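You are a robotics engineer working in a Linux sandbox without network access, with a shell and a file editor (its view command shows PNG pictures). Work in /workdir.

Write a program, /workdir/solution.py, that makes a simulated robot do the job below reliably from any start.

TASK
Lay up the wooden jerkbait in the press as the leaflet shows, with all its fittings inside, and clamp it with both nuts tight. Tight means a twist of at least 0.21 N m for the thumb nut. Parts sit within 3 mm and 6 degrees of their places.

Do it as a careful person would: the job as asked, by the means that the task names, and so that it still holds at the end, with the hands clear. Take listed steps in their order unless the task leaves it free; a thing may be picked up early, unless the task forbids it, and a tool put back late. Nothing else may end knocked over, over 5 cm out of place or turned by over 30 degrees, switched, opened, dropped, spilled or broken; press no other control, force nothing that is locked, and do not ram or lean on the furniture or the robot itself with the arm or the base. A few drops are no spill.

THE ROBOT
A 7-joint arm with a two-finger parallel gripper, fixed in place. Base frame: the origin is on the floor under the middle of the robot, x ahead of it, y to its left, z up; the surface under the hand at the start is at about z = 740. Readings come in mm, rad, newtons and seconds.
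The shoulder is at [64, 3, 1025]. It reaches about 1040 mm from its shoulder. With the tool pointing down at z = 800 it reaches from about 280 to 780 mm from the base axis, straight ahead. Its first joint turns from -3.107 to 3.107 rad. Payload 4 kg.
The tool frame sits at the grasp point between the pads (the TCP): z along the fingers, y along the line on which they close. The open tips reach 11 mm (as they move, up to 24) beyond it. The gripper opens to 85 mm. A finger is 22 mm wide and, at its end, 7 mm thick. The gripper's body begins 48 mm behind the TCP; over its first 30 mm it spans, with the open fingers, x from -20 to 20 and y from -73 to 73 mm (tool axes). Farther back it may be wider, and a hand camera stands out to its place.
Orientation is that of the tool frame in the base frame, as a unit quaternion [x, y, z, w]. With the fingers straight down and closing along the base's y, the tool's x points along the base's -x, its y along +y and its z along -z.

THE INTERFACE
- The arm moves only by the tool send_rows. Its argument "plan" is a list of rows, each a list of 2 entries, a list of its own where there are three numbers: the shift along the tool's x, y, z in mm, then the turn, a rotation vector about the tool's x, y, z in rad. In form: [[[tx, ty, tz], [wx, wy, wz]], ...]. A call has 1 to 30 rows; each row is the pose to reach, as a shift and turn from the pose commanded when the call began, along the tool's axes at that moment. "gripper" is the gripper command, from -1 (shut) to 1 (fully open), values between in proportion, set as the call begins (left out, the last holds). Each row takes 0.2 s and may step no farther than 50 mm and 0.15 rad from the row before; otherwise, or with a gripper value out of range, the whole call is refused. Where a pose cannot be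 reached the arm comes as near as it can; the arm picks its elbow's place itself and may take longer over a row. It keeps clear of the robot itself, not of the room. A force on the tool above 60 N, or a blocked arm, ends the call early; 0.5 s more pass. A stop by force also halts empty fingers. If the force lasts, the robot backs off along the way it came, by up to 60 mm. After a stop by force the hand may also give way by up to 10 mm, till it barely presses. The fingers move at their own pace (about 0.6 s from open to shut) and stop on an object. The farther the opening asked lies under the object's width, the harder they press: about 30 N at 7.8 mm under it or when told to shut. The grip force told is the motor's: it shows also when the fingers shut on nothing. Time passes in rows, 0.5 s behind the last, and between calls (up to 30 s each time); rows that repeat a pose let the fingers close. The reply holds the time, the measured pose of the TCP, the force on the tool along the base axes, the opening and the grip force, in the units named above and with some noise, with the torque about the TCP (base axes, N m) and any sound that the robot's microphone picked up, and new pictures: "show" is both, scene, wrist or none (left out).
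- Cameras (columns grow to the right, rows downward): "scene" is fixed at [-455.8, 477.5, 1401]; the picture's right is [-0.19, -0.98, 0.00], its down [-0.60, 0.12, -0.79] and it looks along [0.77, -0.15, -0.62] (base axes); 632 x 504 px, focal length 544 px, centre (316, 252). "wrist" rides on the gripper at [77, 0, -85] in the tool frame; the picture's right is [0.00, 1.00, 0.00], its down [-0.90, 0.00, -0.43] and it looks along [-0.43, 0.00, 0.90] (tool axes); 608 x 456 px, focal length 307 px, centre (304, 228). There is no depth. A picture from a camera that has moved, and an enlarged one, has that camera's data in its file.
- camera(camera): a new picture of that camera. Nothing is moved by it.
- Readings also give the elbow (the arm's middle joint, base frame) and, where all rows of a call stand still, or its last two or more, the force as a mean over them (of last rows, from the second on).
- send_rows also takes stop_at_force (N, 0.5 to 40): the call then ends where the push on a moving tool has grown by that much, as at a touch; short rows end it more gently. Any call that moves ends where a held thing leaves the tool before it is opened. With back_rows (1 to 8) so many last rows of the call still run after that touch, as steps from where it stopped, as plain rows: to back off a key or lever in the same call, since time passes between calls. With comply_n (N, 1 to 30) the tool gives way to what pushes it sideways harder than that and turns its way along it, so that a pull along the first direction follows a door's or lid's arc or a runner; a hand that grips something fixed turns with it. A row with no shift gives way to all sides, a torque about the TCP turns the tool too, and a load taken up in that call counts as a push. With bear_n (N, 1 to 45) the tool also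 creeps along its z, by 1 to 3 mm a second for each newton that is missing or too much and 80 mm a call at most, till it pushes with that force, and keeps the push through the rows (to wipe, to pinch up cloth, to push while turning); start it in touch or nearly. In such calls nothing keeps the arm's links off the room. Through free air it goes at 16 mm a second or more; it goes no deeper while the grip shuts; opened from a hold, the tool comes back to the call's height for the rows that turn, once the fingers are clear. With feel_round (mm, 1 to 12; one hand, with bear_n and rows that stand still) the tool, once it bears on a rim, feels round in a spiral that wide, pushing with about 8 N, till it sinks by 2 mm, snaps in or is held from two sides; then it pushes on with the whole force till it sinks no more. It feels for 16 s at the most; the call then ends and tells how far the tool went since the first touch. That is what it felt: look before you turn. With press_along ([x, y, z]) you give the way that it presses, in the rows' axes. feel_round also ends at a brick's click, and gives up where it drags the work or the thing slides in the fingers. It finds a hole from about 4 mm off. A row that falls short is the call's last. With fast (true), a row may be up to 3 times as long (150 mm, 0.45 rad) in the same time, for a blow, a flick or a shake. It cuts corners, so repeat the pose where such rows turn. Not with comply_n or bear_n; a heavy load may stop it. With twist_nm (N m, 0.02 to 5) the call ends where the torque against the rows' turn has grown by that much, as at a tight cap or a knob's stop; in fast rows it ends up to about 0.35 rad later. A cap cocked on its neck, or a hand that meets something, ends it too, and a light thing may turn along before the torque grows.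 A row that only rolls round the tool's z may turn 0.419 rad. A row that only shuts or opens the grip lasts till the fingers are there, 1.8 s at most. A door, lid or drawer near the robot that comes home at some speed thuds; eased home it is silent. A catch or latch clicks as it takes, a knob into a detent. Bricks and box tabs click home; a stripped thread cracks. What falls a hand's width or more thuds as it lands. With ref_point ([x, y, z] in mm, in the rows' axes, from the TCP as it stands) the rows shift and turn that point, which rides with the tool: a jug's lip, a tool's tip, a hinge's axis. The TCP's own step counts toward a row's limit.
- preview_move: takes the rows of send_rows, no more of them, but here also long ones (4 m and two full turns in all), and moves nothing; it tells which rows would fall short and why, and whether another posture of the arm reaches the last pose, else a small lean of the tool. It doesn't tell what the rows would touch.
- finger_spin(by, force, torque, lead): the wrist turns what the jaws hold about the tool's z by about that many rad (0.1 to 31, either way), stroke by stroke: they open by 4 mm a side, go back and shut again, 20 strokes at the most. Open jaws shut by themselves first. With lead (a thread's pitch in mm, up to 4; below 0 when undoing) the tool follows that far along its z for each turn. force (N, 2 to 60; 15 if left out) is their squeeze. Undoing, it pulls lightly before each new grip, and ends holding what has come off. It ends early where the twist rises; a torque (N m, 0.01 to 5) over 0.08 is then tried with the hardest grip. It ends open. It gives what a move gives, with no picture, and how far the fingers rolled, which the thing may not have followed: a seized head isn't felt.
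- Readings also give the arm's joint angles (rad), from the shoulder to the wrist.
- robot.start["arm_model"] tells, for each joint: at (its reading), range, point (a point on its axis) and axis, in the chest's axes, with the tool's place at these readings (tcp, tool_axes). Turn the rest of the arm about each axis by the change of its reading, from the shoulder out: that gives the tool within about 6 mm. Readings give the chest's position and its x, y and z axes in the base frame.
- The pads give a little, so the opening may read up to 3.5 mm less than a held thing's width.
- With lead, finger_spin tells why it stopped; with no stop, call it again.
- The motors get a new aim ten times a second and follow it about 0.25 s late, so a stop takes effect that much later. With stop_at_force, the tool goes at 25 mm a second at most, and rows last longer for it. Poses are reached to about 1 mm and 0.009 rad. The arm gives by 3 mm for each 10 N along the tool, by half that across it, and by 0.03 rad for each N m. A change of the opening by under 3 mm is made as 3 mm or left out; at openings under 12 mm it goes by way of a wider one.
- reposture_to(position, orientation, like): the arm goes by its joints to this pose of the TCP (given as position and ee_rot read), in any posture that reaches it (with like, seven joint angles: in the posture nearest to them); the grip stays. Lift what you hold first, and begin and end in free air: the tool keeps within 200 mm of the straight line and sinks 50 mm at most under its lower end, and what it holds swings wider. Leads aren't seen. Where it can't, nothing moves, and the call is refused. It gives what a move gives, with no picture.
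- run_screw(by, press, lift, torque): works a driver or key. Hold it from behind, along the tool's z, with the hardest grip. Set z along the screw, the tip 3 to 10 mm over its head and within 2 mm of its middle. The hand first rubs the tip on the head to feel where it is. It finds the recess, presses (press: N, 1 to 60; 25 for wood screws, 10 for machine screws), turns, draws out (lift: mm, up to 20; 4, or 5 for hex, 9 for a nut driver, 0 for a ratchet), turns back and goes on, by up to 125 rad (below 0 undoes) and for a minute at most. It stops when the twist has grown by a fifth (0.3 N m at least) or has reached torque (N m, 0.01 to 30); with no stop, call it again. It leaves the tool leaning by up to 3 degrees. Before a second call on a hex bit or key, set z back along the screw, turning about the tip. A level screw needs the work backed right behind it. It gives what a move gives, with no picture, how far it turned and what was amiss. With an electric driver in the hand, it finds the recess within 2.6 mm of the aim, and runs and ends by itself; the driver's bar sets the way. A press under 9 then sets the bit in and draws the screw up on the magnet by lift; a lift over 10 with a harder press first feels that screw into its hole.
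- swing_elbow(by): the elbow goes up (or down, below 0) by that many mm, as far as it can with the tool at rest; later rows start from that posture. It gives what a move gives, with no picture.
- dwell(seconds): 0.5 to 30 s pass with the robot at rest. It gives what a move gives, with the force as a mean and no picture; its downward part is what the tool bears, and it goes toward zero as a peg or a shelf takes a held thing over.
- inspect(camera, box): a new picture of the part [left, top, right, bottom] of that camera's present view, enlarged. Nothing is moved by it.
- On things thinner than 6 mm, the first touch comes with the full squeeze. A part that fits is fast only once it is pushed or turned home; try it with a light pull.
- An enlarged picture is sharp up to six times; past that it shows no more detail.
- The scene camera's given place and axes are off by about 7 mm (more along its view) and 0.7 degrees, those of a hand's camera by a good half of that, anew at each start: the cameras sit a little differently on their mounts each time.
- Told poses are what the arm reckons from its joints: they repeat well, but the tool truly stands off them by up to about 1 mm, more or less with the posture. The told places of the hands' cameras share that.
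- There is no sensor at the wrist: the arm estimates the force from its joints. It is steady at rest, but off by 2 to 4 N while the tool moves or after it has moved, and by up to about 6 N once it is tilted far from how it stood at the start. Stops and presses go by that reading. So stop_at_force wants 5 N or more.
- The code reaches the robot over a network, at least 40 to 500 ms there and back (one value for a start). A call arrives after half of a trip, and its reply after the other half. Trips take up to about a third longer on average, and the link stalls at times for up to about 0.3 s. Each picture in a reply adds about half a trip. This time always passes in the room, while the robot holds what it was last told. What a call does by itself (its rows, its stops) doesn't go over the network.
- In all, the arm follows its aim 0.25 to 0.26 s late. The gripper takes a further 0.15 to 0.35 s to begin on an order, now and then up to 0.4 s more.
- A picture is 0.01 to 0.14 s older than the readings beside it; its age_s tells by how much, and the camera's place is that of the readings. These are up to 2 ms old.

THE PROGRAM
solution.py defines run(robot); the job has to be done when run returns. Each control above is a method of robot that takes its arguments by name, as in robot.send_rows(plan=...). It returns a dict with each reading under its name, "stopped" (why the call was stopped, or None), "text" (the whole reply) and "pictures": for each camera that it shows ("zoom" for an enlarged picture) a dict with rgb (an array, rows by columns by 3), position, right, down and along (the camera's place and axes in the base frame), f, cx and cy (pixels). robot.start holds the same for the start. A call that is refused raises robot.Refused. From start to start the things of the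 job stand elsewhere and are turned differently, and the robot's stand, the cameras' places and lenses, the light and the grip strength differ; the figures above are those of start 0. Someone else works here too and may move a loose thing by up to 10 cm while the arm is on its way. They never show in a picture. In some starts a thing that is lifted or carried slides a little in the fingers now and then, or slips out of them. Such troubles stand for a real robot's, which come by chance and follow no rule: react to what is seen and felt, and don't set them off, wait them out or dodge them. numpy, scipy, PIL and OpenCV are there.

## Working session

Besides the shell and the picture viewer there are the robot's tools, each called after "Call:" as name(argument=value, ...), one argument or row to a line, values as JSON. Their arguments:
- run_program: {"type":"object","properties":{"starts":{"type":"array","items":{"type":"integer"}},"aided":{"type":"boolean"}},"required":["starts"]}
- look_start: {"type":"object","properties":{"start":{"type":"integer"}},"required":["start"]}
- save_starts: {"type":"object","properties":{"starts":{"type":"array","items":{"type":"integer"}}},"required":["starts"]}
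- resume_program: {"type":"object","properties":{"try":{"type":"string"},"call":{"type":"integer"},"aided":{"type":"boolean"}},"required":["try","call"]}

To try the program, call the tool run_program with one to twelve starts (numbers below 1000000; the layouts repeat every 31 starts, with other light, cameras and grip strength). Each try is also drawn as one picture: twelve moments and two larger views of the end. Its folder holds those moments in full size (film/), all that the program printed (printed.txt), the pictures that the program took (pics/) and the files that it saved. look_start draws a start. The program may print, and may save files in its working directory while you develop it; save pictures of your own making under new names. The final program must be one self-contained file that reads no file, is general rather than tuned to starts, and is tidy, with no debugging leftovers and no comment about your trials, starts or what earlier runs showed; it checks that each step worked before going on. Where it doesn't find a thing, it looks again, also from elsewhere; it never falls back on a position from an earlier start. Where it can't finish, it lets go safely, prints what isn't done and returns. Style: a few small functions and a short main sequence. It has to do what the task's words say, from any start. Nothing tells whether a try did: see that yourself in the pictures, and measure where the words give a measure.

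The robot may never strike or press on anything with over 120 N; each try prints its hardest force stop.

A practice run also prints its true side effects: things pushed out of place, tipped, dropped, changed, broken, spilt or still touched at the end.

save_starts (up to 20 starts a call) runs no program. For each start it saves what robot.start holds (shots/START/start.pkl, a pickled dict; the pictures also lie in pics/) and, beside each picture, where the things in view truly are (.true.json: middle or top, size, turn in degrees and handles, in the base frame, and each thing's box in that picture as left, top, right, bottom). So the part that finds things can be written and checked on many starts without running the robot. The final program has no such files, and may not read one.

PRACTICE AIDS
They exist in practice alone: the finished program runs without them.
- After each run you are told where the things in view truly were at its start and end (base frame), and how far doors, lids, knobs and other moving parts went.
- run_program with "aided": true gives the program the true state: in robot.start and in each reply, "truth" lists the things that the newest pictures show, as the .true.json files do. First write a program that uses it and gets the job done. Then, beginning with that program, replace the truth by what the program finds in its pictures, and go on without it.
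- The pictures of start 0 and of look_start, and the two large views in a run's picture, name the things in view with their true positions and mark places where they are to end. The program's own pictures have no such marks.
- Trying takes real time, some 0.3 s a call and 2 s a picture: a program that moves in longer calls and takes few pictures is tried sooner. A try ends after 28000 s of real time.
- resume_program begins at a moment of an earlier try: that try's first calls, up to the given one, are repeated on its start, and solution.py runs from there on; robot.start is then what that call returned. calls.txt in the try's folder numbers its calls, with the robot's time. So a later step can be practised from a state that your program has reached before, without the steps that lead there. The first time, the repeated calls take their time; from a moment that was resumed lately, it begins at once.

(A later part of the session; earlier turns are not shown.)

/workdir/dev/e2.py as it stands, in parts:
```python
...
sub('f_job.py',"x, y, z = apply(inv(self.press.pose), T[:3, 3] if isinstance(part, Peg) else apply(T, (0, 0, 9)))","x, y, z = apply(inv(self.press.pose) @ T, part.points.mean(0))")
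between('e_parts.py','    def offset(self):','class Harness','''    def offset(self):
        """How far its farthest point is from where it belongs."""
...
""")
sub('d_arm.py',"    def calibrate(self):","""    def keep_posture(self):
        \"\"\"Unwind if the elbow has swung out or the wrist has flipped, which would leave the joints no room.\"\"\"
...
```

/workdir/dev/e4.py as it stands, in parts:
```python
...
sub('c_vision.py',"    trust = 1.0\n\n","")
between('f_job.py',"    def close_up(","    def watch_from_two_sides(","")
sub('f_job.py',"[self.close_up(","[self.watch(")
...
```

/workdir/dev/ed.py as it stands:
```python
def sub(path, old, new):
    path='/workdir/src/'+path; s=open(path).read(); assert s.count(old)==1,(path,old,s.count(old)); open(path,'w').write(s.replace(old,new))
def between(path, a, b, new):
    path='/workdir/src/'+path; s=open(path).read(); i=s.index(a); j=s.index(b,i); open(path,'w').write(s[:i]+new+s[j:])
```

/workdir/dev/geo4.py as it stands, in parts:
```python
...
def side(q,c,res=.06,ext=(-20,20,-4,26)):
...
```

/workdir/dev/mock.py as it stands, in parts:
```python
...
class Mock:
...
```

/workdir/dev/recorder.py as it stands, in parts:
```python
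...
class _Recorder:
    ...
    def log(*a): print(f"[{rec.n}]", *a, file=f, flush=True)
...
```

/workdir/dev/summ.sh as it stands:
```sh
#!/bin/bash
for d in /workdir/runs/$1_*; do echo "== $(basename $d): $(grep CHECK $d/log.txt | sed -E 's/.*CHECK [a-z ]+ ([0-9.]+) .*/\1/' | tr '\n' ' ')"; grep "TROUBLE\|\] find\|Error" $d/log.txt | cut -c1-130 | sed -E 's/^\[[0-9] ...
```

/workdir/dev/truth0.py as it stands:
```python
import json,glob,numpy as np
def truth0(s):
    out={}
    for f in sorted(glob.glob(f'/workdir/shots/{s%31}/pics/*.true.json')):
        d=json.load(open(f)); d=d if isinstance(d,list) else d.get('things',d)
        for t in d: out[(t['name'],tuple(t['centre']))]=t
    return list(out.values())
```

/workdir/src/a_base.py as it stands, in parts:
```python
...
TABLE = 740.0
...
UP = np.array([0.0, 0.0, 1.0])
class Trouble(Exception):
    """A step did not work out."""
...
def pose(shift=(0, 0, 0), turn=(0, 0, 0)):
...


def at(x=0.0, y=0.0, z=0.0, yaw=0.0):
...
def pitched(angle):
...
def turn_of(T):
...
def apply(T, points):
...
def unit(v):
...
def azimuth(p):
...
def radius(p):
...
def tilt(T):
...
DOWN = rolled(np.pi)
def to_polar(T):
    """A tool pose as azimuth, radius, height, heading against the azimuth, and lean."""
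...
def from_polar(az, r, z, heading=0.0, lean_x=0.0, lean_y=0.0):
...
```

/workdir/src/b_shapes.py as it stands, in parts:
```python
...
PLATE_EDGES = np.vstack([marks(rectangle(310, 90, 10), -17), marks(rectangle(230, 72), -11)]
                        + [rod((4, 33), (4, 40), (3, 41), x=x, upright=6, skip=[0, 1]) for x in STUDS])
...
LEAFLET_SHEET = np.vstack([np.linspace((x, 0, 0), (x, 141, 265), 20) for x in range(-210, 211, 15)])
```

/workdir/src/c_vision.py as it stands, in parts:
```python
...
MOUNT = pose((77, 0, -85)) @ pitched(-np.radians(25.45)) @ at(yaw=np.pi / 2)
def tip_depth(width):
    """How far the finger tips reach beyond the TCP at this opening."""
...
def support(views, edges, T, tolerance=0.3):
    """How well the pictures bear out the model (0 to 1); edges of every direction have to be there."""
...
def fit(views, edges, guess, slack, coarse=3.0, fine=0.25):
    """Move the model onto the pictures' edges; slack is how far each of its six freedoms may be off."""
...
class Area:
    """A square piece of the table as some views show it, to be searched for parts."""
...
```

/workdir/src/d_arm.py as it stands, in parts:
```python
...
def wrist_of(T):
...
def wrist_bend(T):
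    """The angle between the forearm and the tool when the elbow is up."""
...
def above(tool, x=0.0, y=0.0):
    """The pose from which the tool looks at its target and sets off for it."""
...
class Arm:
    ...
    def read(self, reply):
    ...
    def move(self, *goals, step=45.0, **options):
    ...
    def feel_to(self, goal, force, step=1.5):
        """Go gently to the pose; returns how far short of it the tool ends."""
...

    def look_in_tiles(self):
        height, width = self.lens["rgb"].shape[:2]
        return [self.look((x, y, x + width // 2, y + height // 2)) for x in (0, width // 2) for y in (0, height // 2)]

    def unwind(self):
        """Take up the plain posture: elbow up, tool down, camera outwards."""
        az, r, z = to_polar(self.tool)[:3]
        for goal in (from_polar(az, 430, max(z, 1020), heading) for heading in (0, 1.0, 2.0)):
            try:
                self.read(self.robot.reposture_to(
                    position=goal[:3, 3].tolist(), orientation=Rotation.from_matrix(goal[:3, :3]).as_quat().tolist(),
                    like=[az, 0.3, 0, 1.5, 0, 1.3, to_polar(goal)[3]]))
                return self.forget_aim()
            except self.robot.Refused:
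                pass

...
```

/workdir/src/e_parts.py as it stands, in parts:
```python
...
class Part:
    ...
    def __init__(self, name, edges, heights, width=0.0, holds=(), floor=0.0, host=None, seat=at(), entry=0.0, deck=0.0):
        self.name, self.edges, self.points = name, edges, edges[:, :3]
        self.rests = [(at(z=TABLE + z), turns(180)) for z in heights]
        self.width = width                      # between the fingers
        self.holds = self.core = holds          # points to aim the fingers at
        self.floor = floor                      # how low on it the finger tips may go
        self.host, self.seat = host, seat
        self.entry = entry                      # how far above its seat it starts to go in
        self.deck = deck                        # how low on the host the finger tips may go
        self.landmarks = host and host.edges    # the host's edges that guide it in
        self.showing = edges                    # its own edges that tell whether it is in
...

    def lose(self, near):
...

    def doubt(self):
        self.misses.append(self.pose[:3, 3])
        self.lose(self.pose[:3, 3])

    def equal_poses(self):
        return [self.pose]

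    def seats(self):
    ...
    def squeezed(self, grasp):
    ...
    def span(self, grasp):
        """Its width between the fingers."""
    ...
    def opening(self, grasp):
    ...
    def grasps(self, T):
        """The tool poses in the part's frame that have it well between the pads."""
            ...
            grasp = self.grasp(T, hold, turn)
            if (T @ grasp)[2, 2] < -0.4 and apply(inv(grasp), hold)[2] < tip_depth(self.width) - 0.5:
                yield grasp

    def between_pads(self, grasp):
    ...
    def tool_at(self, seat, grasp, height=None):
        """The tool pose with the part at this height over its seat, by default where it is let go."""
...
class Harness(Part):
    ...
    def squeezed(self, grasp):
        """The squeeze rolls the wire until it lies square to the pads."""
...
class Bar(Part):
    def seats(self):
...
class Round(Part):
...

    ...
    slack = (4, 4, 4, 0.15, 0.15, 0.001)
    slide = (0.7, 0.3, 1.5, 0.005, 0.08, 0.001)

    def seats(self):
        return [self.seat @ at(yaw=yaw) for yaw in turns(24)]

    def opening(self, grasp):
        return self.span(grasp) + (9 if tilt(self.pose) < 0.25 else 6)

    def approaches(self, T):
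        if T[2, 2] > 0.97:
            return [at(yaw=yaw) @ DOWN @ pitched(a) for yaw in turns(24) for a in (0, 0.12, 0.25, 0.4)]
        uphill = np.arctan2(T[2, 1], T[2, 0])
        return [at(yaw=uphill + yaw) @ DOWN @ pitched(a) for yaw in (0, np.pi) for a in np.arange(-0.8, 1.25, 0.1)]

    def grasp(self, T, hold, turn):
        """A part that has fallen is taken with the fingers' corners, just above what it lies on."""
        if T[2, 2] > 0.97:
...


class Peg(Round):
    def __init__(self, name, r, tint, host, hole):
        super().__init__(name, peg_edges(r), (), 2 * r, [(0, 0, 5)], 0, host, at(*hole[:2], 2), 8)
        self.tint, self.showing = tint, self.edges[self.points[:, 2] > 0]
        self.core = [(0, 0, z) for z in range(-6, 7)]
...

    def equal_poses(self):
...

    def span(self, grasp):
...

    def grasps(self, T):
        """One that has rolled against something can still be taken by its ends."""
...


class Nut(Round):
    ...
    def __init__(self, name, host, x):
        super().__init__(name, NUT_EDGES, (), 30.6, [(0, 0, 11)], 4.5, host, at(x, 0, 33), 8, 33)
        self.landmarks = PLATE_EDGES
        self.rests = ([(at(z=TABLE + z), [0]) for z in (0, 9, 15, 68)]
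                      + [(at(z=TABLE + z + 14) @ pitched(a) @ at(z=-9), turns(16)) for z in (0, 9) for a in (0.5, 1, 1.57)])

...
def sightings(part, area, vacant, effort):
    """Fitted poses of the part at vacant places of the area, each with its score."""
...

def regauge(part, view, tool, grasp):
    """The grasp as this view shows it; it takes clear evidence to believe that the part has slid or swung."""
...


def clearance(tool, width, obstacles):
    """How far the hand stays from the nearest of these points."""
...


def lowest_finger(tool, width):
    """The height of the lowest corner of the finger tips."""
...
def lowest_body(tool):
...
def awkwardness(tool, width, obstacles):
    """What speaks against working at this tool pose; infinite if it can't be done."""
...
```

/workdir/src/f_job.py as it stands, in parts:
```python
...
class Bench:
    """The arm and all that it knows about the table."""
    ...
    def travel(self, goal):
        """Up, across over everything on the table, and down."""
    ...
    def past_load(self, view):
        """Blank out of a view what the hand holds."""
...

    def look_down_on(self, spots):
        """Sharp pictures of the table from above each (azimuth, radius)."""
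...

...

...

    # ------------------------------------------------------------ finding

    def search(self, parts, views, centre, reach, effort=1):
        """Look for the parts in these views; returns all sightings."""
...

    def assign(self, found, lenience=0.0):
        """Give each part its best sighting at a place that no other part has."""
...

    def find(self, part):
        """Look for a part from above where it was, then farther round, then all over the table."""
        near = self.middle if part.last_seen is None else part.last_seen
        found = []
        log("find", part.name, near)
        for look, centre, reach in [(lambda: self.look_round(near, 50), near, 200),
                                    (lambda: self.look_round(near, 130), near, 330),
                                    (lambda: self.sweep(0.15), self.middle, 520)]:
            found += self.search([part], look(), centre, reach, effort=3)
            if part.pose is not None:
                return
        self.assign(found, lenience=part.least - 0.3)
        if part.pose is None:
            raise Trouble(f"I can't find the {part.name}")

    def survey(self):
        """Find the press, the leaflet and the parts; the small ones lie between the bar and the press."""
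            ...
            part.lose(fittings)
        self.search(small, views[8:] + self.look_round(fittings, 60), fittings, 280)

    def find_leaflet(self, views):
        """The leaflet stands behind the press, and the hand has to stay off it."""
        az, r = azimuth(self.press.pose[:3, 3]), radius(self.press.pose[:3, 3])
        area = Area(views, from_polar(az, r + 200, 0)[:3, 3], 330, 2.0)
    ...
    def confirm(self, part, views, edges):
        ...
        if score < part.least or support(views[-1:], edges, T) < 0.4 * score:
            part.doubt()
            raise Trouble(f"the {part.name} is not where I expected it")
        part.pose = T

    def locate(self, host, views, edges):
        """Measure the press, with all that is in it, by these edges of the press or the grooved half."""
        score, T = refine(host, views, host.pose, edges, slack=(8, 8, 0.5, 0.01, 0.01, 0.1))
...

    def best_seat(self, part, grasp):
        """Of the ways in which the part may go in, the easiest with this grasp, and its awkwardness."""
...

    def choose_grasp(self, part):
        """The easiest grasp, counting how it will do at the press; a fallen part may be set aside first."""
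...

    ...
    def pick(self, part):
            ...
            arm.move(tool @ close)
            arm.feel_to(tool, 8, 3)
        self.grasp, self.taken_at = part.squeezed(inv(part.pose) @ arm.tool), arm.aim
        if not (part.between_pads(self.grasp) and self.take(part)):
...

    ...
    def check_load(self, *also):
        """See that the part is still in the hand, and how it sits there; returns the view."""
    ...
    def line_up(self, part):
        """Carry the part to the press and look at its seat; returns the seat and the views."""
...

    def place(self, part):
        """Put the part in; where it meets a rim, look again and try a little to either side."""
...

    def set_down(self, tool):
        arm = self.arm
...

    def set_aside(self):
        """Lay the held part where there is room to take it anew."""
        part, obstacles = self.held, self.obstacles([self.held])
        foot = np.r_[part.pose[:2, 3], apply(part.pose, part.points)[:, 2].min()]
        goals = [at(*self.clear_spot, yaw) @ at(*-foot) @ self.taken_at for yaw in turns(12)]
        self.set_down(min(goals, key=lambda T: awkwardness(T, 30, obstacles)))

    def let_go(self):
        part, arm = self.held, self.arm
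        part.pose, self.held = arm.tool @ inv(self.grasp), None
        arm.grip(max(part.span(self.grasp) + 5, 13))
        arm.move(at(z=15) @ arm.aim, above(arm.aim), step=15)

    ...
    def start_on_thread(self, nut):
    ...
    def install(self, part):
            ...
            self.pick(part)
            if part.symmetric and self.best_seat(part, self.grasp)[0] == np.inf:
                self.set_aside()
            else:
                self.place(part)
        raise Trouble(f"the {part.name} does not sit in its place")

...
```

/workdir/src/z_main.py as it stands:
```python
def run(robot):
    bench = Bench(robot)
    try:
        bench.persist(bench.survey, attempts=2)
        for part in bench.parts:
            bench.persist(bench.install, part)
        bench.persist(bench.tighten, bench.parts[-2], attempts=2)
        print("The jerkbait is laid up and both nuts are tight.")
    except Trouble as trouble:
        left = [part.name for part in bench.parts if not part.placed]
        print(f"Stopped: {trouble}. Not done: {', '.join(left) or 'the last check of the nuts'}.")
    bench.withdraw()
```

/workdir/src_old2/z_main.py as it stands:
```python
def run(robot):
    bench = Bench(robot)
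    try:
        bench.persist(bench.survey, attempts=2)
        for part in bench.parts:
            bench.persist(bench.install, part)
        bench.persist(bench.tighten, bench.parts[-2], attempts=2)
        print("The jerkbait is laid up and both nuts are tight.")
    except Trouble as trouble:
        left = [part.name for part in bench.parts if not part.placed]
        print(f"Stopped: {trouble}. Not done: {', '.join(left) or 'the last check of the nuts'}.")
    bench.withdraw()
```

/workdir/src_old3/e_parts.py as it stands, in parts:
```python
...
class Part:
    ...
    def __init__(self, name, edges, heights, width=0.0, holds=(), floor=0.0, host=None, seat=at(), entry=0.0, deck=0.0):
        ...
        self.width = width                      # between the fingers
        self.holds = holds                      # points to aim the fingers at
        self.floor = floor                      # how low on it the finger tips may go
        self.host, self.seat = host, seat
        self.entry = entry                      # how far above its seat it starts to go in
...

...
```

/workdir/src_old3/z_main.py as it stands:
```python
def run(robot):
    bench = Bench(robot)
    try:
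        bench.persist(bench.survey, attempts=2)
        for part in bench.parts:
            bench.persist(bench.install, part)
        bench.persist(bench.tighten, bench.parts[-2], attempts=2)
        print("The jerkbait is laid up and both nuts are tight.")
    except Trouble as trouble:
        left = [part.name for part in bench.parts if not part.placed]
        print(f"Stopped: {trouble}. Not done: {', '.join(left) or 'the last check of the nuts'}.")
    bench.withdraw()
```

View /workdir/dev/t1.png

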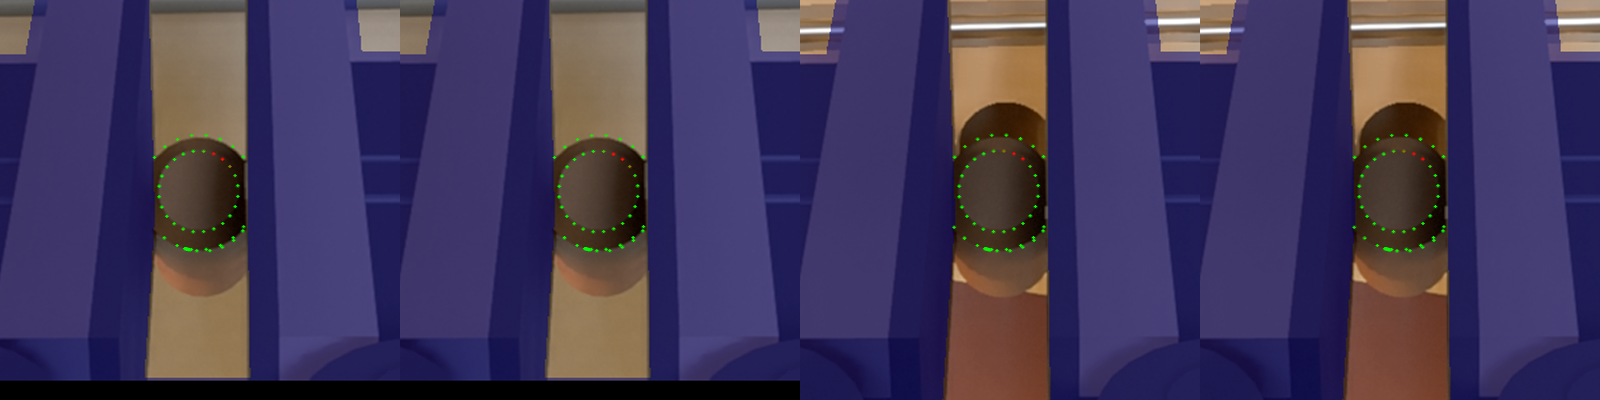

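```bash
cd /workdir && cp -r src src_old4 && cd dev && python3 - <<'E'
from ed import *
between('d_arm.py',"    def look_in_tiles","    def unwind",'''    def look_in_tiles(self, count):
        """The whole picture, enlarged piece by piece; the pieces overlap."""
        full = np.array(self.lens["rgb"].shape[1::-1])
        size = (full * (1 / count + 0.03)).round()
        return [self.look(np.r_[low, low + size]) for low in itertools.product(*np.linspace(0, full - size, count).round().T)]

''')
sub('e_parts.py','''    def doubt(self):
        self.misses.append(self.pose[:3, 3])
        self.lose(self.pose[:3, 3])
''','''    def doubt(self):
        self.misses.append(self.pose[:3, 3])
        self.pose = None

    def seen_at(self, T):
        self.pose, self.last_seen = T, T[:3, 3]
''')
sub('e_parts.py','''        return self.span(grasp) + (9 if tilt(self.pose) < 0.25 else 6)
''','''        return self.span(grasp) + (9 if tilt(self.pose) < 0.25 else 6)

    def handicap(self, grasp):
        """Seen end on, its lean between the fingers can't be judged."""
        return 2 * (abs(unit(apply(grasp, MOUNT[:3, 3]))[2]) > 0.95)
''')
between('e_parts.py','''        """A part that has fallen is taken''','class Peg','''        """A part that has fallen is taken with the fingers' corners, just above what it lies or leans on."""
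        if T[2, 2] > 0.97:
            return super().grasp(T, hold, turn)
        grasp = at(*hold) @ turn @ at(-3 * turn[2, 0], 0, 8 - tip_depth(self.width))
        ground = apply(T, self.points)[:, 2].min() - 0.3 + self.ledge * (tilt(T) < 1.3)
        return grasp @ at(z=-max((self.points[:, 2].min() + 2.5 - lowest_finger(grasp, self.width)) / -grasp[2, 2],
                                 (ground - lowest_finger(T @ grasp, self.width)) / max(-(T @ grasp)[2, 2], 0.1), 0))


''')
sub('e_parts.py','''    slide = (0.7, 0.3, 1.5, 0.005, 0.08, 0.001)
''','''    slide = (0.7, 0.3, 1.5, 0.005, 0.08, 0.001)
    ledge = 0.0                                 # the least height of what it needs to lean on
''')
sub('e_parts.py','''class Peg(Round):
''','''class Peg(Round):
    ledge = 7.0

''')
between('e_parts.py','def regauge','def clearance','''def regauge(part, view, tool, grasp, trust=0.15):
    """The grasp as this view shows it; it takes clear evidence to believe that the part has slid or swung."""
    spin = at(yaw=np.arctan2(grasp[1, 1], grasp[0, 1]) - np.pi / 2) if part.symmetric else at()
    pinch = at(z=tip_depth(part.width) - 6)
    rest, wide = inv(grasp @ pinch) @ spin, np.array(part.slide) + (6, 0, 3, 0, 0, 0)
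    options = ([(1.0, at(), part.slide)] + [(0.45, at(x, 0, z), wide) for x in (-5, 5) for z in (0, 4)]
               + [(0.0, pitched(a), wide + (0, 0, 0, 0, 0.15, 0)) for a in (-0.4, -0.2, 0, 0.2, 0.4)])
    fits = [(odds, fit([view], part.edges, tool @ pinch @ change @ rest, slack, 2.0)) for odds, change, slack in options]
    odds, T = max(fits, key=lambda pair: trust * pair[0] + support([view], part.edges, pair[1]))
    log("  in hand", odds, round(support([view], part.edges, T), 2), "moved", (inv(tool) @ T)[:3, 3] - inv(grasp)[:3, 3], turn_of(inv(tool) @ T @ inv(spin) @ grasp) * 1000)
    grasp = spin @ inv(T) @ tool
    return regauge(part, view, tool, grasp, 0.0) if part.symmetric and trust and odds < 1 else grasp


''')
f='f_job.py'
between(f,"    def look_down_on","    # ------------------------------------------------------------ finding",'''    def look_down_on(self, spots, zoom):
        """Sharp pictures of the table from above each (azimuth, radius)."""
        views = []
        for az, r in spots:
            self.travel(from_polar(az, np.clip(r - 90, 400, 610), TABLE + 275) @ pitched(0.5 if r > 640 else 0.42))
            views += [self.past_load(view) for view in self.arm.look_in_tiles(zoom)]
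        return views

    def sweep(self, shift=0.0, zoom=2):
        spots = [(0.87, 660), (0.44, 620), (0, 580), (-0.38, 600), (-0.77, 580)]
        return self.look_down_on([(azimuth(self.middle) + shift + turn, r) for turn, r in spots], zoom)

    def look_round(self, centre, spread, zoom=2):
        az, r = azimuth(centre), radius(centre)
        return self.look_down_on([(az - spread / r, r + spread), (az + spread / r, r + spread), (az, r - spread)], zoom)

''')
between(f,"    def find(self","    def survey",'''    def find(self, part):
        """Look for a part from above where it was, then farther round, then all over the table."""
        near = self.middle if part.last_seen is None else part.last_seen
        found, zoom = [], 2 + part.symmetric
        log("find", part.name, near)
        for look, centre, reach in [(lambda: self.look_round(near, 50, zoom), near, 200),
                                    (lambda: self.look_round(near, 130, zoom), near, 330),
                                    (lambda: self.sweep(0.15, zoom), self.middle, 520)]:
            found += self.search([part], look(), centre, reach, effort=3)
            if part.pose is not None:
                return
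        self.assign(found, lenience=part.least - 0.3)
        if part.pose is None:
            raise Trouble(f"I can't find the {part.name}")

''')
sub(f,'''        self.search(small, views[8:] + self.look_round(fittings, 60), fittings, 280)
''','''        self.search(small, views[8:] + self.look_round(fittings, 60), fittings, 280)
        for part in self.parts:
            if part.pose is not None:
                part.seen_at(part.pose)
''')
sub(f,'''            part.doubt()
            raise Trouble(f"the {part.name} is not where I expected it")
        part.pose = T
''','''            part.doubt()
            if part.symmetric:
                self.assign(sightings(part, Area(views, T[:3, 3], 50, part.cell), self.vacant, 3), lenience=-0.1)
            raise Trouble(f"the {part.name} is not where I expected it")
        part.seen_at(T)
''')
between(f,"    def best_seat","    def choose_grasp",'''    def best_seat(self, part, grasp, seats=None):
        """Of the ways in which the part may go in, the easiest with this grasp, and its awkwardness."""
        obstacles = self.obstacles([part, part.host]) if isinstance(part, Peg) else self.leaflet
        return min(((awkwardness(part.tool_at(seat, grasp), part.width + 5, obstacles), seat) for seat in seats or part.seats()),
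                   key=lambda pair: pair[0])

''')
sub(f,'''            arm.feel_to(tool, 8, 3)
''','''            if arm.feel_to(tool, 8, 3) > 1.2 and part.symmetric:
                arm.move(at(z=0.5) @ arm.tool)
''')
between(f,"    def place(self","    def set_down",'''    def insert(self, part, seat, views, nudge):
        """Lower the part into its seat, looking on the way at how it sits in the hand; True if it went in."""
        arm = self.arm
        self.check_load()
        if self.best_seat(part, self.grasp, [seat])[0] == np.inf:
            return False
        arm.move(above(part.tool_at(seat, self.grasp, part.entry)), part.tool_at(seat, self.grasp, part.entry + 25))
        arm.move(part.tool_at(seat, self.grasp, part.entry + 8), step=8)
        view = self.check_load(apply(part.host.pose @ seat, part.points))
        if tilt(arm.tool @ inv(self.grasp)) > 0.2:
            return False
        self.locate(part.host, views + [view], part.landmarks)
        aimed = seat @ at(*nudge * unit(np.cross(self.grasp[:3, 1], UP)))
        arm.move(part.tool_at(aimed, self.grasp, part.entry + 3))
        if arm.feel_to(part.tool_at(aimed, self.grasp), 10) > max(2.7, part.entry / 3):
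            return False
        if isinstance(part, Nut):
            self.start_on_thread(part)
        elif isinstance(part, Peg):
            self.check_load()
        return tilt(arm.tool @ inv(self.grasp)) < 0.2

    def place(self, part):
        """Put the part in; where it meets a rim or swings in the fingers, begin again, a little to either side."""
        for nudge in (0, 0, 1.5, -1.5):
            if part.symmetric and self.best_seat(part, self.grasp)[0] == np.inf:
                return self.set_aside()
            if self.insert(part, *self.line_up(part), nudge):
                return self.let_go()
            self.arm.move(at(z=25) @ self.arm.aim, step=10)
        raise Trouble(f"the {part.name} won't go in")

''')
sub(f,'''        foot = np.r_[part.pose[:2, 3], apply(part.pose, part.points)[:, 2].min()]
''','''        T = self.taken_at @ inv(self.grasp)
        foot = np.r_[T[:2, 3], apply(T, part.points)[:, 2].min()]
''')
sub(f,'''        part.pose, self.held = arm.tool @ inv(self.grasp), None
''','''        part.seen_at(arm.tool @ inv(self.grasp))
        self.held = None
''')
sub(f,'''            if part.symmetric and self.best_seat(part, self.grasp)[0] == np.inf:
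                self.set_aside()
            else:
                self.place(part)
''','''            self.place(part)
''')
E
cat mock.py | head -70
```

```text
"""kinematic mock: truth for vision, checks rows, reach and clearances"""
from dv import *
import dv
from truth0 import truth0
exec(open('/workdir/src/z_main.py').read(),dv.__dict__)
NAMES={'glue press':'press','grooved lure half':'grooved half','wire harness':'wire harness','large lead weight':'large weight','medium lead weight':'medium weight','small lead weight':'small weight','red rattle':'rattle','plain lure half':'plain half','clamp bar':'clamp bar'}
def world(s,rng):
    W={}; tw={'beech dowel':['head dowel','tail dowel'],'thumb nut':['head nut','tail nut']}; seen=[]
    for t in truth0(s):
        if any(o['name']==t['name'] and norm(np.subtract(o['centre'],t['centre']))<4 for o in seen): continue
        seen.append(t); n=NAMES.get(t['name']) or (tw[t['name']].pop(0) if tw.get(t['name']) else None)
        T=at(*t['centre'],np.radians(t['yaw']))
        if 'leaflet' in t['name']:
            f=T@at(0,-70,0); f[2,3]=TABLE
            if radius(f[:3,3])>radius(T[:3,3]): f=T@at(yaw=np.pi)@at(0,-70,0); f[2,3]=TABLE
            W['leaflet']=f
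        if not n: continue
        if t['tilt']>20: T=T@pitched(np.radians(t['tilt']))
        elif t['tilt']>2: T=T@rolled(np.radians(t['tilt']))
        W[n]=T@{'press':at(z=-5),'grooved half':at(z=8.5),'wire harness':at(y=17.3),'plain half':at(z=-8.5),'clamp bar':at(z=-8)}.get(n,at(z=-8.5) if 'nut' in n else at())
    return W
class Mock:
    class Refused(Exception): pass
    def __init__(m,s):
        m.start=pickle.load(open(f'/workdir/shots/{s}/start.pkl','rb')); m.W=world(s,np.random.default_rng(s)); m.T=pose(m.start['position'],Rotation.from_quat(m.start['ee_rot']).as_rotvec())
        m.w=85; m.held=None; m.n=0; m.t=0; m.notes={}; m.turn={}
    def reply(m,stop=None): m.n+=1; return {'position':m.T[:3,3].tolist(),'ee_rot':Rotation.from_matrix(m.T[:3,:3]).as_quat().tolist(),'grip_width':m.w,'finger_force':0,'force':[0,0,0],'stopped':stop,'joint angles':[0]*7}
    def reposture_to(m,position,orientation,like): m.T=pose(position,Rotation.from_quat(orientation).as_rotvec()); return m.reply()
    def note(m,k,v):
        k=(k,m.phase); m.notes[k]=min(m.notes.get(k,1e9),round(float(v),1))
    def send_rows(m,plan,gripper=None,twist_nm=None,**kw):
        assert 1<=len(plan)<=30; b=m.b; m.t+=.2*len(plan)+.7
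        P={p.name:p for p in [b.press]+b.parts}
        if gripper is not None:
            w=(gripper+1)*42.5; m.w=w
            if w>0 and m.held and not isinstance(m.held[0],dv.Nut) and norm((m.W["press"]@m.held[0].seat-m.W[m.held[0].name])[:3,3])<9 and m.held[0].entry<12: m.W[m.held[0].name]=m.W["press"]@m.held[0].seat
            if w>0: m.held=None
            else:
                tip=apply(m.T,(0,0,18)); p=m.part
                if norm(apply(m.W[p.name],p.holds)-tip,axis=1).min()<18: m.held=(p,inv(m.T)@m.W[p.name]); m.w=p.span(inv(m.W[p.name])@m.T)
        T0=m.T; last=np.eye(4)
        for sh,tu in plan:
            S=pose(sh,tu); d=inv(last)@S
            if norm(d[:3,3])>50 or norm(turn_of(d))>.15: raise m.Refused(f'row too long {norm(d[:3,3])} {norm(turn_of(d))}')
            last=S; prev=m.T; m.T=T0@S
            if twist_nm and m.held:
                m.turn[m.held[0].name]=m.turn.get(m.held[0].name,0)+abs(turn_of(m.T@inv(prev))[2])
                if m.turn[m.held[0].name]>39: m.W[m.held[0].name]=m.W['press']@m.held[0].seat; m.held=(m.held[0],inv(m.T)@m.W[m.held[0].name]); return m.reply('the torque grew by the amount asked')
            if not reachable(m.T) and 270.5<norm(wrist_of(m.T))<726.5: m.note('unreach',-norm(m.T[:3,3]-309.5*m.T[:3,2]-SHOULDER))
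            if len(b.leaflet):
                c=clearance(m.T,m.w,b.leaflet)
                if m.held: c=min(c,norm(apply(m.T@m.held[1],m.held[0].points[::9])[:,None]-b.leaflet,axis=2).min())
                if c<15: m.note('leaflet',c)
            obs=[apply(T,P[n].points) for n,T in m.W.items() if n in P and P[n] is not m.part]
            c=clearance(m.T,m.w,np.vstack(obs))
            if c<0 and m.phase[-3:] not in ("nut","alf"): m.note('hand',c)
            if m.held: m.W[m.held[0].name]=m.T@m.held[1]
        return m.reply()
class V:
    def hide(s,*a): pass
def trial(s,verbose=False,edit=None):
    m=Mock(s); m.part=None; m.phase='survey'; L=[]
    if edit: edit(m.W)
    dv.log=lambda *a: L.append(' '.join(map(str,a)))
    b=dv.Bench(m); m.b=b
    dv.Arm.look=lambda s,box=None: V(); dv.Arm.calibrate=lambda s: None
    dv.support=lambda *a,**k: .7; dv.refine=lambda part,views,guess,edges=None,slack=None: (.7,(m.W[part.name]@(DOWN if isinstance(part,dv.Peg) and m.W[part.name][:3,2]@guess[:3,2]<0 else at())).copy()); dv.likeness=lambda *a,**k: .7
    dv.regauge=lambda part,view,tool,grasp: grasp
    def search(self,parts,*a):
        for p in parts:
```

```bash
cd /workdir/dev && sed -n '70,100p' mock.py; time python3 mock.py 2>&1 | cut -c1-200 | tail -35
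```

```text
        for p in parts:
            if p.name in m.W: p.pose=m.W[p.name].copy()
    dv.Bench.search=search
    def fl(self,v): 
        if 'leaflet' in m.W: self.leaflet=apply(m.W['leaflet'],LEAFLET_SHEET)
    dv.Bench.find_leaflet=fl
    if 'clamp bar' not in m.W: m.W['clamp bar']=at(620,-30,755,.8)
    b.survey(); out=[]
    for p in b.parts:
        m.part=p; m.phase=p.name
        if p.name not in m.W or (p.host.name not in m.W): m.W[p.name]=m.W['press']@p.seat; p.pose=m.W[p.name].copy(); p.placed=True; out.append('-'); continue
        try: b.install(p); out.append('+')
        except dv.Trouble as e: out.append(f'[{p.name}: {e}]'); m.held=b.held=None; m.W[p.name]=m.W['press']@p.seat; p.pose=m.W[p.name].copy(); p.placed=True; b.arm.unwind()
    print(s,''.join(out),'calls',m.n,'t',round(m.t),m.notes,flush=True)
    if verbose: print('\n'.join(l for l in L if l.startswith(('pick','place','CHECK'))))
if __name__=='__main__':
    for s in [int(a) for a in sys.argv[1:] if a!='v'] or range(31): trial(s,'v' in sys.argv)
0 ++++++++++++ calls 438 t 887 {}
1 +++++++-++++ calls 417 t 840 {}
2 ++++++++++++ calls 440 t 884 {}
3 ++++++++++++ calls 438 t 876 {}
4 ++++++++++++ calls 470 t 899 {}
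5 ++++++[head dowel: I get no hold of the head dowel][tail dowel: I get no hold of the tail dowel]++++ calls 414 t 827 {}
6 ++++++++++++ calls 438 t 881 {}
7 ++++++++++++ calls 440 t 887 {}
8 ++++++++++++ calls 440 t 880 {}
9 ++++++++++++ calls 438 t 879 {}
10 ++++-+++++++ calls 417 t 846 {}
11 ++++++++++++ calls 439 t 885 {}
12 ++++++++++++ calls 438 t 875 {}
13 ++++++++++++ calls 439 t 880 {}
14 ++++++++++++ calls 438 t 874 {}
15 ++++++++++++ calls 438 t 872 {}
16 ++++++++++++ calls 438 t 883 {}
17 ++++++++++++ calls 440 t 877 {}
18 +++++++++[clamp bar: I get no hold of the clamp bar]++ calls 426 t 855 {}
19 ++++++++++++ calls 439 t 890 {}
20 ++++++++[plain half: I can't get at the plain half]+++ calls 420 t 851 {}
21 ++++++++++++ calls 438 t 878 {}
22 ++++++++++++ calls 438 t 873 {}
23 ++++++++++++ calls 438 t 871 {}
24 ++++++++++++ calls 441 t 885 {}
25 ++++++++++++ calls 438 t 867 {}
26 ++++++++++++ calls 438 t 876 {}
27 ++++++++++++ calls 438 t 887 {}
28 ++++++++++++ calls 442 t 896 {('unreach', 'large weight'): -718.8}
29 +++++++-++++ calls 417 t 847 {}
30 +++++++-++++ calls 417 t 847 {}
real	6m52.230s
user	6m28.480s
sys	0m23.354s
```

```bash
cd /workdir/dev && python3 - <<'E'
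from truth0 import truth0
for s,n in((5,'dowel'),(18,'bar'),(20,'plain'),(20,'harness'),(20,'grooved')):
    print(s,[(t['name'],t['centre'],t['yaw'],t['tilt']) for t in truth0(s) if n in t['name']])
E
python3 mock.py 5 18 v | grep -i "dowel\|bar" | cut -c1-160 | head
```

```text
5 [('beech dowel', [663.0, 225.0, 753.0], -8.0, 90), ('beech dowel', [587.0, 179.0, 753.0], 166.0, 90)]
18 [('clamp bar', [747.0, 168.0, 760.0], 125.0, 13)]
20 [('plain lure half', [143.0, 787.0, 757.0], -35.0, 0)]
20 [('wire harness', [185.0, 847.0, 762.0], -35.0, 0)]
20 [('grooved lure half', [97.0, 722.0, 757.0], -35.0, 0)]
5 ++++++[head dowel: I get no hold of the head dowel][tail dowel: I get no hold of the tail dowel]++++ calls 414 t 827 {}
pick head dowel [  0.37 632.01 775.07   2.63  -0.23  -0.41] grasp [-22.07   0.    13.23] 1.1 [0 0 0 0 0 0 0]
pick tail dowel [  0.31 567.74 775.07  -0.56   0.25   0.4 ] grasp [-22.07   0.    13.23] 1.1 [0 0 0 0 0 0 0]
pick clamp bar [  0.1  687.67 781.46   0.67  -0.    -0.  ] grasp [45.    0.   26.46] 0.0 [0 0 0 0 0 0 0]
place clamp bar [  0.69 568.83 839.46   0.29  -0.    -0.  ]
CHECK clamp bar 0.5 [-0.  -0.  -0.5]
18 +++++++++[clamp bar: I get no hold of the clamp bar]++ calls 426 t 855 {}
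pick head dowel [  0.15 577.74 783.02   0.02  -0.    -0.  ] grasp [-0.   -0.   24.02] 0.0 [0 0 0 0 0 0 0]
place head dowel [  0.76 557.01 806.02  -0.97   0.    -0.  ]
CHECK head dowel 0.0 [0. 0. 0.]
```

```bash
cd /workdir/dev && ./summ.sh 017 | cut -c1-150; grep -h "dowel" ../runs/017_start36/log.txt | cut -c1-150 | head -8;  grep -h "clamp bar" ../runs/017_start49/log.txt | cut -c1-150 | head; grep -h "plain" ../runs/017_start51/log.txt | cut -c1-150; python3 mock.py 18 20 v | grep -i "plain\|bar" | cut -c1-160 | head
```

```text
== 017_start35: 0.8 0.99 0.29 0.48 0.23 0.29 0.41 0.36 0.56 2.76 2.1 0.52 0.66 
[341] TROUBLE the clamp bar does not sit in its place
== 017_start36: 1.19 5.83 
[109] TROUBLE the wire harness does not sit in its place
TROUBLE I can't get at the wire harness
== 017_start40: 1.19 1.43 0.33 0.44 0.13 0.53 0.14 0.34 0.68 1.34 0.75 0.85 
[196] find rattle [615.37 292.39 760.06]
== 017_start44: 0.81 0.98 0.33 0.07 0.33 0.43 0.34 0.12 0.31 0.9 0.66 0.75 
[349] TROUBLE the head nut is not where I expected it
[351] find head nut [641.2   94.06 749.61]
== 017_start49: 1.02 0.85 0.51 0.14 0.49 0.59 0.15 0.51 0.71 0.9 0.73 0.56 
[347] TROUBLE the clamp bar won't go in
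[418] TROUBLE the arm fell short
== 017_start50: 0.97 1.15 0.39 0.48 0.21 0.45 0.44 
[254] find tail dowel [601.86 100.33 759.15]
TROUBLE I can't get at the tail dowel
== 017_start51: 1.13 0.96 0.62 0.41 0.48 0.53 0.41 0.49 1.5 1.0 0.48 0.9 
[81] find wire harness [383.58 528.36 740.  ]
[149] TROUBLE the medium weight is not where I expected it
[151] find medium weight [687.64 312.54 759.36]
== 017_start58: 0.89 1.19 0.15 0.34 0.24 0.07 0.19 0.23 0.8 1.04 0.97 0.84 
[65] TROUBLE stopped in row 16: the held thing left the tool; the commanded pose is now the measured one
[66] find grooved half [315.7 469.7 869.2]
[178] TROUBLE the fingers don't get down beside the large weight
[51] found head dowel 0.56 [664.52 225.02 754.99] 1.54
[51] found tail dowel 0.54 [588.71 179.36 753.81] 1.56
[36] found clamp bar 0.84 [745.27 165.22 751.64] 0.23
[312] pick clamp bar [  0.31 692.28 777.84  -1.2   -0.63   0.02] grasp [55.69 -0.   26.63] 0.6 [ 0.91  0.43 -0.08  2.01  0.22  0.42 -0.37]
[317]   confirm clamp bar 0.78 shift [ 0.42  1.29 -0.01] at [745.69 166.51 751.63] tilt 0.222
[320]   confirm clamp bar 0.8 shift [-0.01 -0.03  0.29] at [745.69 166.48 751.93] tilt 0.221
[325] place clamp bar [  0.83 453.45 841.06  -0.26  -0.15  -0.58]
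[347] TROUBLE the clamp bar won't go in
[355] pick clamp bar [  0.2  721.43 770.93  -1.09  -0.65  -0.07] grasp [-31.4  -0.   25.6] 0.75 [ 0.36  0.32 -0.02  1.56  0.01  1.26 -0.  ]
[360]   confirm clamp bar 0.79 shift [-0.51  1.91  2.13] at [743.46 167.94 752.45] tilt 0.232
[363]   confirm clamp bar 0.79 shift [-0.19  0.19  0.12] at [743.26 168.13 752.58] tilt 0.23
[368] place clamp bar [  0.83 455.95 838.43  -0.26  -0.15  -0.58]
[36] found plain half 0.67 [143.48 786.34 748.34] 0.01
[340] pick plain half [  1.46 788.42 771.68   1.07   0.52  -0.29] grasp [ 4.8  -0.   23.32] 0.6 [ 0.6   0.7  -0.58  1.62  0.56  0.67 -0.32]
[345]   confirm plain half 0.59 shift [0.39 0.5  1.54] at [143.87 786.84 749.88] tilt 0.0
[348]   confirm plain half 0.62 shift [-0.17  0.16 -0.11] at [143.7  787.01 749.76] tilt 0.0
[353] place plain half [  1.04 618.16 806.97  -1.89  -0.57   0.19]
[370]   confirm plain half 0.64 shift [ 0.33 -1.47 -0.78] at [377.22 528.37 771.86] tilt 0.001
[370] CHECK plain half 1.5 [-1.21  0.5  -0.62]
18 +++++++++[clamp bar: I get no hold of the clamp bar]++ calls 426 t 855 {}
pick plain half [  1.3  573.4  771.06   1.39  -0.    -0.  ] grasp [-5.   -0.   22.56] 0.0 [0 0 0 0 0 0 0]
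place plain half [  0.8  513.33 806.56  -0.22  -0.     0.  ]
CHECK plain half 0.5 [ 0.   0.  -0.5]
pick clamp bar [  0.2  722.52 779.16  -1.07  -0.77  -0.13] grasp [-29.47  -0.    27.67] 0.75 [0 0 0 0 0 0 0]
20 ++++++++[plain half: I can't get at the plain half]+++ calls 420 t 851 {}
pick clamp bar [  0.38 702.4  781.46   0.51  -0.    -0.  ] grasp [45.    0.   26.46] 0.0 [0 0 0 0 0 0 0]
place clamp bar [  1.1  633.46 839.46   1.19  -0.    -0.  ]
CHECK clamp bar 0.5 [-0.   0.  -0.5]
```

```bash
cd /workdir/dev && cat > t.py <<'E'
from mock import *
def setup(s):
    m=Mock(s); b=dv.Bench(m); dv.log=lambda *a:None
    for p in [b.press]+b.parts: p.pose=m.W.get(p.name)
    b.leaflet=apply(m.W['leaflet'],LEAFLET_SHEET); return m,b
def options(b,part,n=6):
    for p in b.parts:
        if p is part: break
        p.pose=p.host.pose@p.seat; p.placed=True
    obs=b.obstacles([part]); O=[]
    for T in part.equal_poses():
        for g in part.grasps(T):
            tool=T@g; a=awkwardness(tool,part.opening(g),obs)
            if a<np.inf: O.append((a,b.best_seat(part,part.squeezed(g))[0],to_polar(tool),g[:3,3],round(tilt(g),2),round(norm(wrist_of(tool))),g))
    O.sort(key=lambda o:(o[0]+min(o[1],99)))
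    print(part.name,len(O),to_polar(part.pose@DOWN)[:3],'press',to_polar(b.press.pose@DOWN)[:4])
    for o in O[:n]: print(round(o[0],1),round(o[1],1),*o[2:-1])
    return O
if __name__=='__main__':
    m,b=setup(20); part=b.parts[8]; O=options(b,part)
    for o in O[:3]:
        t=part.tool_at(part.seat,o[-1]); print(to_polar(t),norm(wrist_of(t)),wrist_bend(t),wrist_bend(at(z=25)@t),lowest_body(t),clearance(t,58,b.leaflet))
    m,b=setup(18); options(b,b.parts[9])
    m,b=setup(5); options(b,b.parts[6],3)
E
cp t.py opts.py; python3 t.py; grep -l "place plain" ../runs/*start51/log.txt; sed -n '/place plain/,+12p' ../runs/017_start51/log.txt | cut -c1-170
```

```text
../runs/017_start51/log.txt
[353] place plain half [  1.04 618.16 806.97  -1.89  -0.57   0.19]
[358]   host grooved half 0.64 shift [-0.25  0.61  0.45] at [376.81 529.6  772.48] tilt 0.0
[359]   in hand 0.65 0.65 moved [0.06 0.06 0.85] [-1.08  6.9  -0.85]
[362]   in hand 0.66 0.66 moved [ 0.1   0.02 -0.14] [-1.1  -4.63 -0.74]
[362]   host grooved half 0.64 shift [-0. -0.  0.] at [376.8  529.6  772.48] tilt 0.0
[364]   feel None short 0.66 [-1.4, -0.7, -0.7]
[370]   host grooved half 0.15 shift [ 0.51 -1.41 10.23] at [377.32 528.19 782.72] tilt 0.0
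[370]   confirm plain half 0.64 shift [ 0.33 -1.47 -0.78] at [377.22 528.37 771.86] tilt 0.001
[370] CHECK plain half 1.5 [-1.21  0.5  -0.62]
[370] pick clamp bar [  0.38 701.29 781.41   0.5   -0.03  -0.01] grasp [45.    0.   26.46] 0.0 [ 0.41  0.77 -0.81  1.63  0.8   0.75 -0.5 ]
[375]   confirm clamp bar 0.65 shift [-0.06  0.76  0.52] at [682.46 227.73 755.69] tilt 0.001
[378]   confirm clamp bar 0.68 shift [ 0.03  0.05 -0.02] at [682.5  227.79 755.67] tilt 0.001
[380]   feel None short -0.37 [0.2, -0.4, 0.5]Traceback (most recent call last):
  File "/workdir/dev/t.py", line 20, in <module>
    m,b=setup(20); part=b.parts[8]; O=options(b,part)
        ~~~~~^^^^
  File "/workdir/dev/t.py", line 5, in setup
    b.leaflet=apply(m.W['leaflet'],LEAFLET_SHEET); return m,b
                    ~~~^^^^^^^^^^^
KeyError: 'leaflet'
```

```bash
cd /workdir/dev && sed -i "s/    b.leaflet=apply(m.W\['leaflet'\],LEAFLET_SHEET); return m,b/    if 'leaflet' in m.W: b.leaflet=apply(m.W['leaflet'],LEAFLET_SHEET)\n    return m,b/" opts.py && python3 opts.py
```

```text
plain half 0 [  1.47 791.36 748.5 ] press [  1.03 618.08 772.     1.26]
clamp bar 9 [  0.24 705.57 752.21] press [  0.8  508.45 772.     2.92]
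3.9 2.6 [  0.32 693.05 780.05  -1.21  -0.64   0.02] [57.02 -0.   28.58] 0.6 722
3.9 2.8 [  0.34 688.35 780.05  -1.23  -0.64   0.03] [74.02 -0.   28.58] 0.6 721
4.3 3.5 [  0.2  722.52 779.16  -1.07  -0.77  -0.13] [-29.47  -0.    27.67] 0.75 719
4.3 3.5 [  0.18 729.41 779.16  -1.05  -0.76  -0.15] [-46.47  -0.    27.67] 0.75 721
4.4 3.5 [  0.17 734.9  779.16  -1.04  -0.76  -0.16] [-59.47  -0.    27.67] 0.75 723
3.9 inf [  0.36 685.02 780.05  -1.25  -0.64   0.04] [87.02 -0.   28.58] 0.6 721
head dowel 9 [  0.36 643.61 753.  ] press [  0.66 525.88 772.    -2.83]
3.8 6.4 [  0.37 632.01 775.07   2.63  -0.23  -0.41] [-22.07   0.    13.23] 1.1 514
0.3 inf [  0.37 647.7  773.6    1.06  -0.    -0.  ] [-20.6   8.5  -0. ] 1.57 650
0.3 inf [  0.37 647.7  773.6    1.06  -0.    -0.  ] [-20.6  -8.5   0. ] 1.57 650
```

```bash
cd /workdir/dev && python3 - <<'E'
from ed import *
f='e_parts.py'
sub(f,'''        self.holds = self.core = holds          # points to aim the fingers at
''','''        self.holds = holds                      # points to aim the fingers at
        self.core = [np.add(hold, (x, 0, 0)) for hold in holds for x in range(-15, 16, 2)]
''')
sub(f,'''apply(inv(grasp), hold)[2] < tip_depth(self.width) - 0.5:''','''self.between_pads(grasp @ at(z=-1)):''')
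sub(f,'''        self.landmarks = PLATE_EDGES
''','''        self.landmarks, self.core = PLATE_EDGES, [(0, 0, z) for z in range(9, 14)]
''')
s=open('mock.py').read()
s=s.replace("norm(apply(m.W[p.name],p.holds)-tip,axis=1).min()<18","norm(apply(m.W[p.name],p.core)-tip,axis=1).min()<15")
open('mock.py','w').write(s)
from truth0 import truth0
import numpy as np
for s in range(31):
    T=truth0(s); o=[]
    for t in T:
        r=np.hypot(t['centre'][0]-60,t['centre'][1])
        if 'board' in t['name'] or 'leaflet' in t['name']: continue
        if t['tilt']>2 or r>760 or r<420: o.append(f"{t['name'][:9]} r{r:.0f} z{t['centre'][2]:.0f} t{t['tilt']}")
    print(s,'; '.join(sorted(set(o))))
E
python3 opts.py; python3 mock.py 5 18 19 20 28
```

```text
0 clamp bar r530 z761 t13
1 
2 small lea r416 z759 t0
3 
4 plain lur r773 z757 t0; wire harn r834 z762 t0
5 beech dow r557 z753 t90; beech dow r644 z753 t90
6 
7 wire harn r764 z762 t0
8 
9 thumb nut r531 z753 t58; wire harn r796 z762 t0
10 beech dow r415 z759 t0; clamp bar r579 z759 t4
11 beech dow r380 z759 t0
12 
13 
14 clamp bar r658 z759 t4
15 
16 wire harn r790 z762 t0
17 
18 clamp bar r707 z760 t13
19 beech dow r512 z758 t49
20 plain lur r791 z757 t0; wire harn r856 z762 t0
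21 plain lur r769 z757 t0; wire harn r817 z762 t0
22 
23 wire harn r780 z762 t0
24 
25 
26 
27 large lea r516 z747 t90
28 clamp bar r703 z762 t5; large lea r509 z747 t90
29 
30 
plain half 6 [  1.47 791.36 748.5 ] press [  1.03 618.08 772.     1.26]
3.2 2.8 [  1.46 788.41 773.77   1.07   0.53  -0.29] [ 6.13 -0.   25.27] 0.6 721
3.2 2.9 [  1.45 784.62 773.77   1.08   0.53  -0.28] [14.13 -0.   25.27] 0.6 719
3.3 2.8 [  1.48 796.69 773.77   1.05   0.52  -0.3 ] [-10.87  -0.    25.27] 0.6 726
3.9 4.2 [  1.47 794.97 773.18   1.06   0.65  -0.37] [-7.39 -0.   24.68] 0.75 716
3.9 4.7 [  1.46 786.76 773.18   1.08   0.66  -0.36] [ 9.61 -0.   24.68] 0.75 712
3.8 4.9 [  1.45 782.99 773.18   1.08   0.66  -0.35] [17.61 -0.   24.68] 0.75 710
[  1.04 620.01 796.77  -1.89  -0.57   0.19] 696.2167586541948 1.5796422316930723 1.6174077906151796 810.5831456258456 99.0
[  1.05 622.6  796.77  -1.91  -0.57   0.2 ] 700.5268674670931 1.6031856511647722 1.641141687659748 810.5831456258456 99.0
[  1.01 614.8  796.77  -1.87  -0.57   0.18] 687.2772558289743 1.533520523911852 1.5710361889814635 810.5831456258456 99.0
clamp bar 9 [  0.24 705.57 752.21] press [  0.8  508.45 772.     2.92]
3.9 2.6 [  0.32 693.05 780.05  -1.21  -0.64   0.02] [57.02 -0.   28.58] 0.6 722
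3.9 2.8 [  0.34 688.35 780.05  -1.23  -0.64   0.03] [74.02 -0.   28.58] 0.6 721
4.3 3.5 [  0.2  722.52 779.16  -1.07  -0.77  -0.13] [-29.47  -0.    27.67] 0.75 719
4.3 3.5 [  0.18 729.41 779.16  -1.05  -0.76  -0.15] [-46.47  -0.    27.67] 0.75 721
4.4 3.5 [  0.17 734.9  779.16  -1.04  -0.76  -0.16] [-59.47  -0.    27.67] 0.75 723
3.9 inf [  0.36 685.02 780.05  -1.25  -0.64   0.04] [87.02 -0.   28.58] 0.6 721
head dowel 8 [  0.36 643.61 753.  ] press [  0.66 525.88 772.    -2.83]
0.3 inf [  0.37 647.7  773.6    1.06  -0.    -0.  ] [-20.6   8.5  -0. ] 1.57 650
0.3 inf [  0.37 647.7  773.6    1.06  -0.    -0.  ] [-20.6  -8.5   0. ] 1.57 650
0.4 inf [  0.37 647.7  773.6   -2.08   0.     0.  ] [-20.6   8.5   0. ] 1.57 650
5 ++++++[head dowel: the head dowel does not sit in its place][tail dowel: the tail dowel does not sit in its place]++++ calls 500 t 957 {}
18 ++++++++++++ calls 438 t 880 {}
19 ++++++++++++ calls 439 t 890 {}
20 ++++++++++++ calls 441 t 893 {}
28 ++++++++++++ calls 442 t 896 {('unreach', 'large weight'): -718.8}
```

```bash
cd /workdir/dev && sed -i 's/self.between_pads(grasp @ at(z=-1))/self.between_pads(grasp @ at(z=-0.3))/' ../src/e_parts.py && cat > t.py <<'E'
from opts import *
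m,b=setup(5)
for p in b.parts[:6]: p.pose=p.host.pose@p.seat; p.placed=True
for k in (6,):
  part=b.parts[k]; T=at(660,225,753)@pitched(np.pi/2)
  for g in part.grasps(T):
    tool=T@g; print(round(tilt(g),2),g[:3,3],'lean',round(np.arcsin(tool[2,0]),2),'low',round(lowest_finger(tool,8),1),'end',round(lowest_finger(g,8),1),'n',sum((abs(apply(inv(g),part.core)[:,0])<11)&(apply(inv(g),part.core)[:,2]<24)),'pick',round(awkwardness(tool,14,b.obstacles([part])),1),'place',round(b.best_seat(part,g)[0],1))
  for r in (420,520,620,720):
    row=[]
    for h in np.arange(0,np.pi,np.pi/8):
        c=from_polar(.3,r,753)[:3,3]; best=np.inf; cache={}
        for T in (at(*c,.3+h)@pitched(np.pi/2),at(*c,.3+h+np.pi)@pitched(np.pi/2)):
            for g in part.grasps(T):
                a=awkwardness(T@g,14,b.leaflet)
                if a<np.inf:
                    key=g[2].round(2).tobytes()
                    if key not in cache: cache[key]=b.best_seat(part,g)[0]
                    best=min(best,a+cache[key])
        row.append(round(best,1))
    print(r,np.array(row))
E
python3 t.py
```

```text
1.57 [-20.6   8.5   0. ] lean 0.0 low 749.6 end -9.0 n 13 pick 0.5 place inf
1.57 [-20.6  -8.5   0. ] lean 0.0 low 749.6 end -9.0 n 13 pick 1.3 place inf
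1.57 [-20.6  -8.5  -0. ] lean 0.0 low 749.6 end -9.0 n 13 pick 1.2 place inf
1.57 [-20.6   8.5  -0. ] lean 0.0 low 749.6 end -9.0 n 13 pick 0.4 place inf
420 [inf inf inf inf inf inf inf inf]
520 [inf inf inf inf inf inf inf inf]
620 [inf inf inf inf inf inf inf inf]
720 [inf inf inf inf inf inf inf inf]
```

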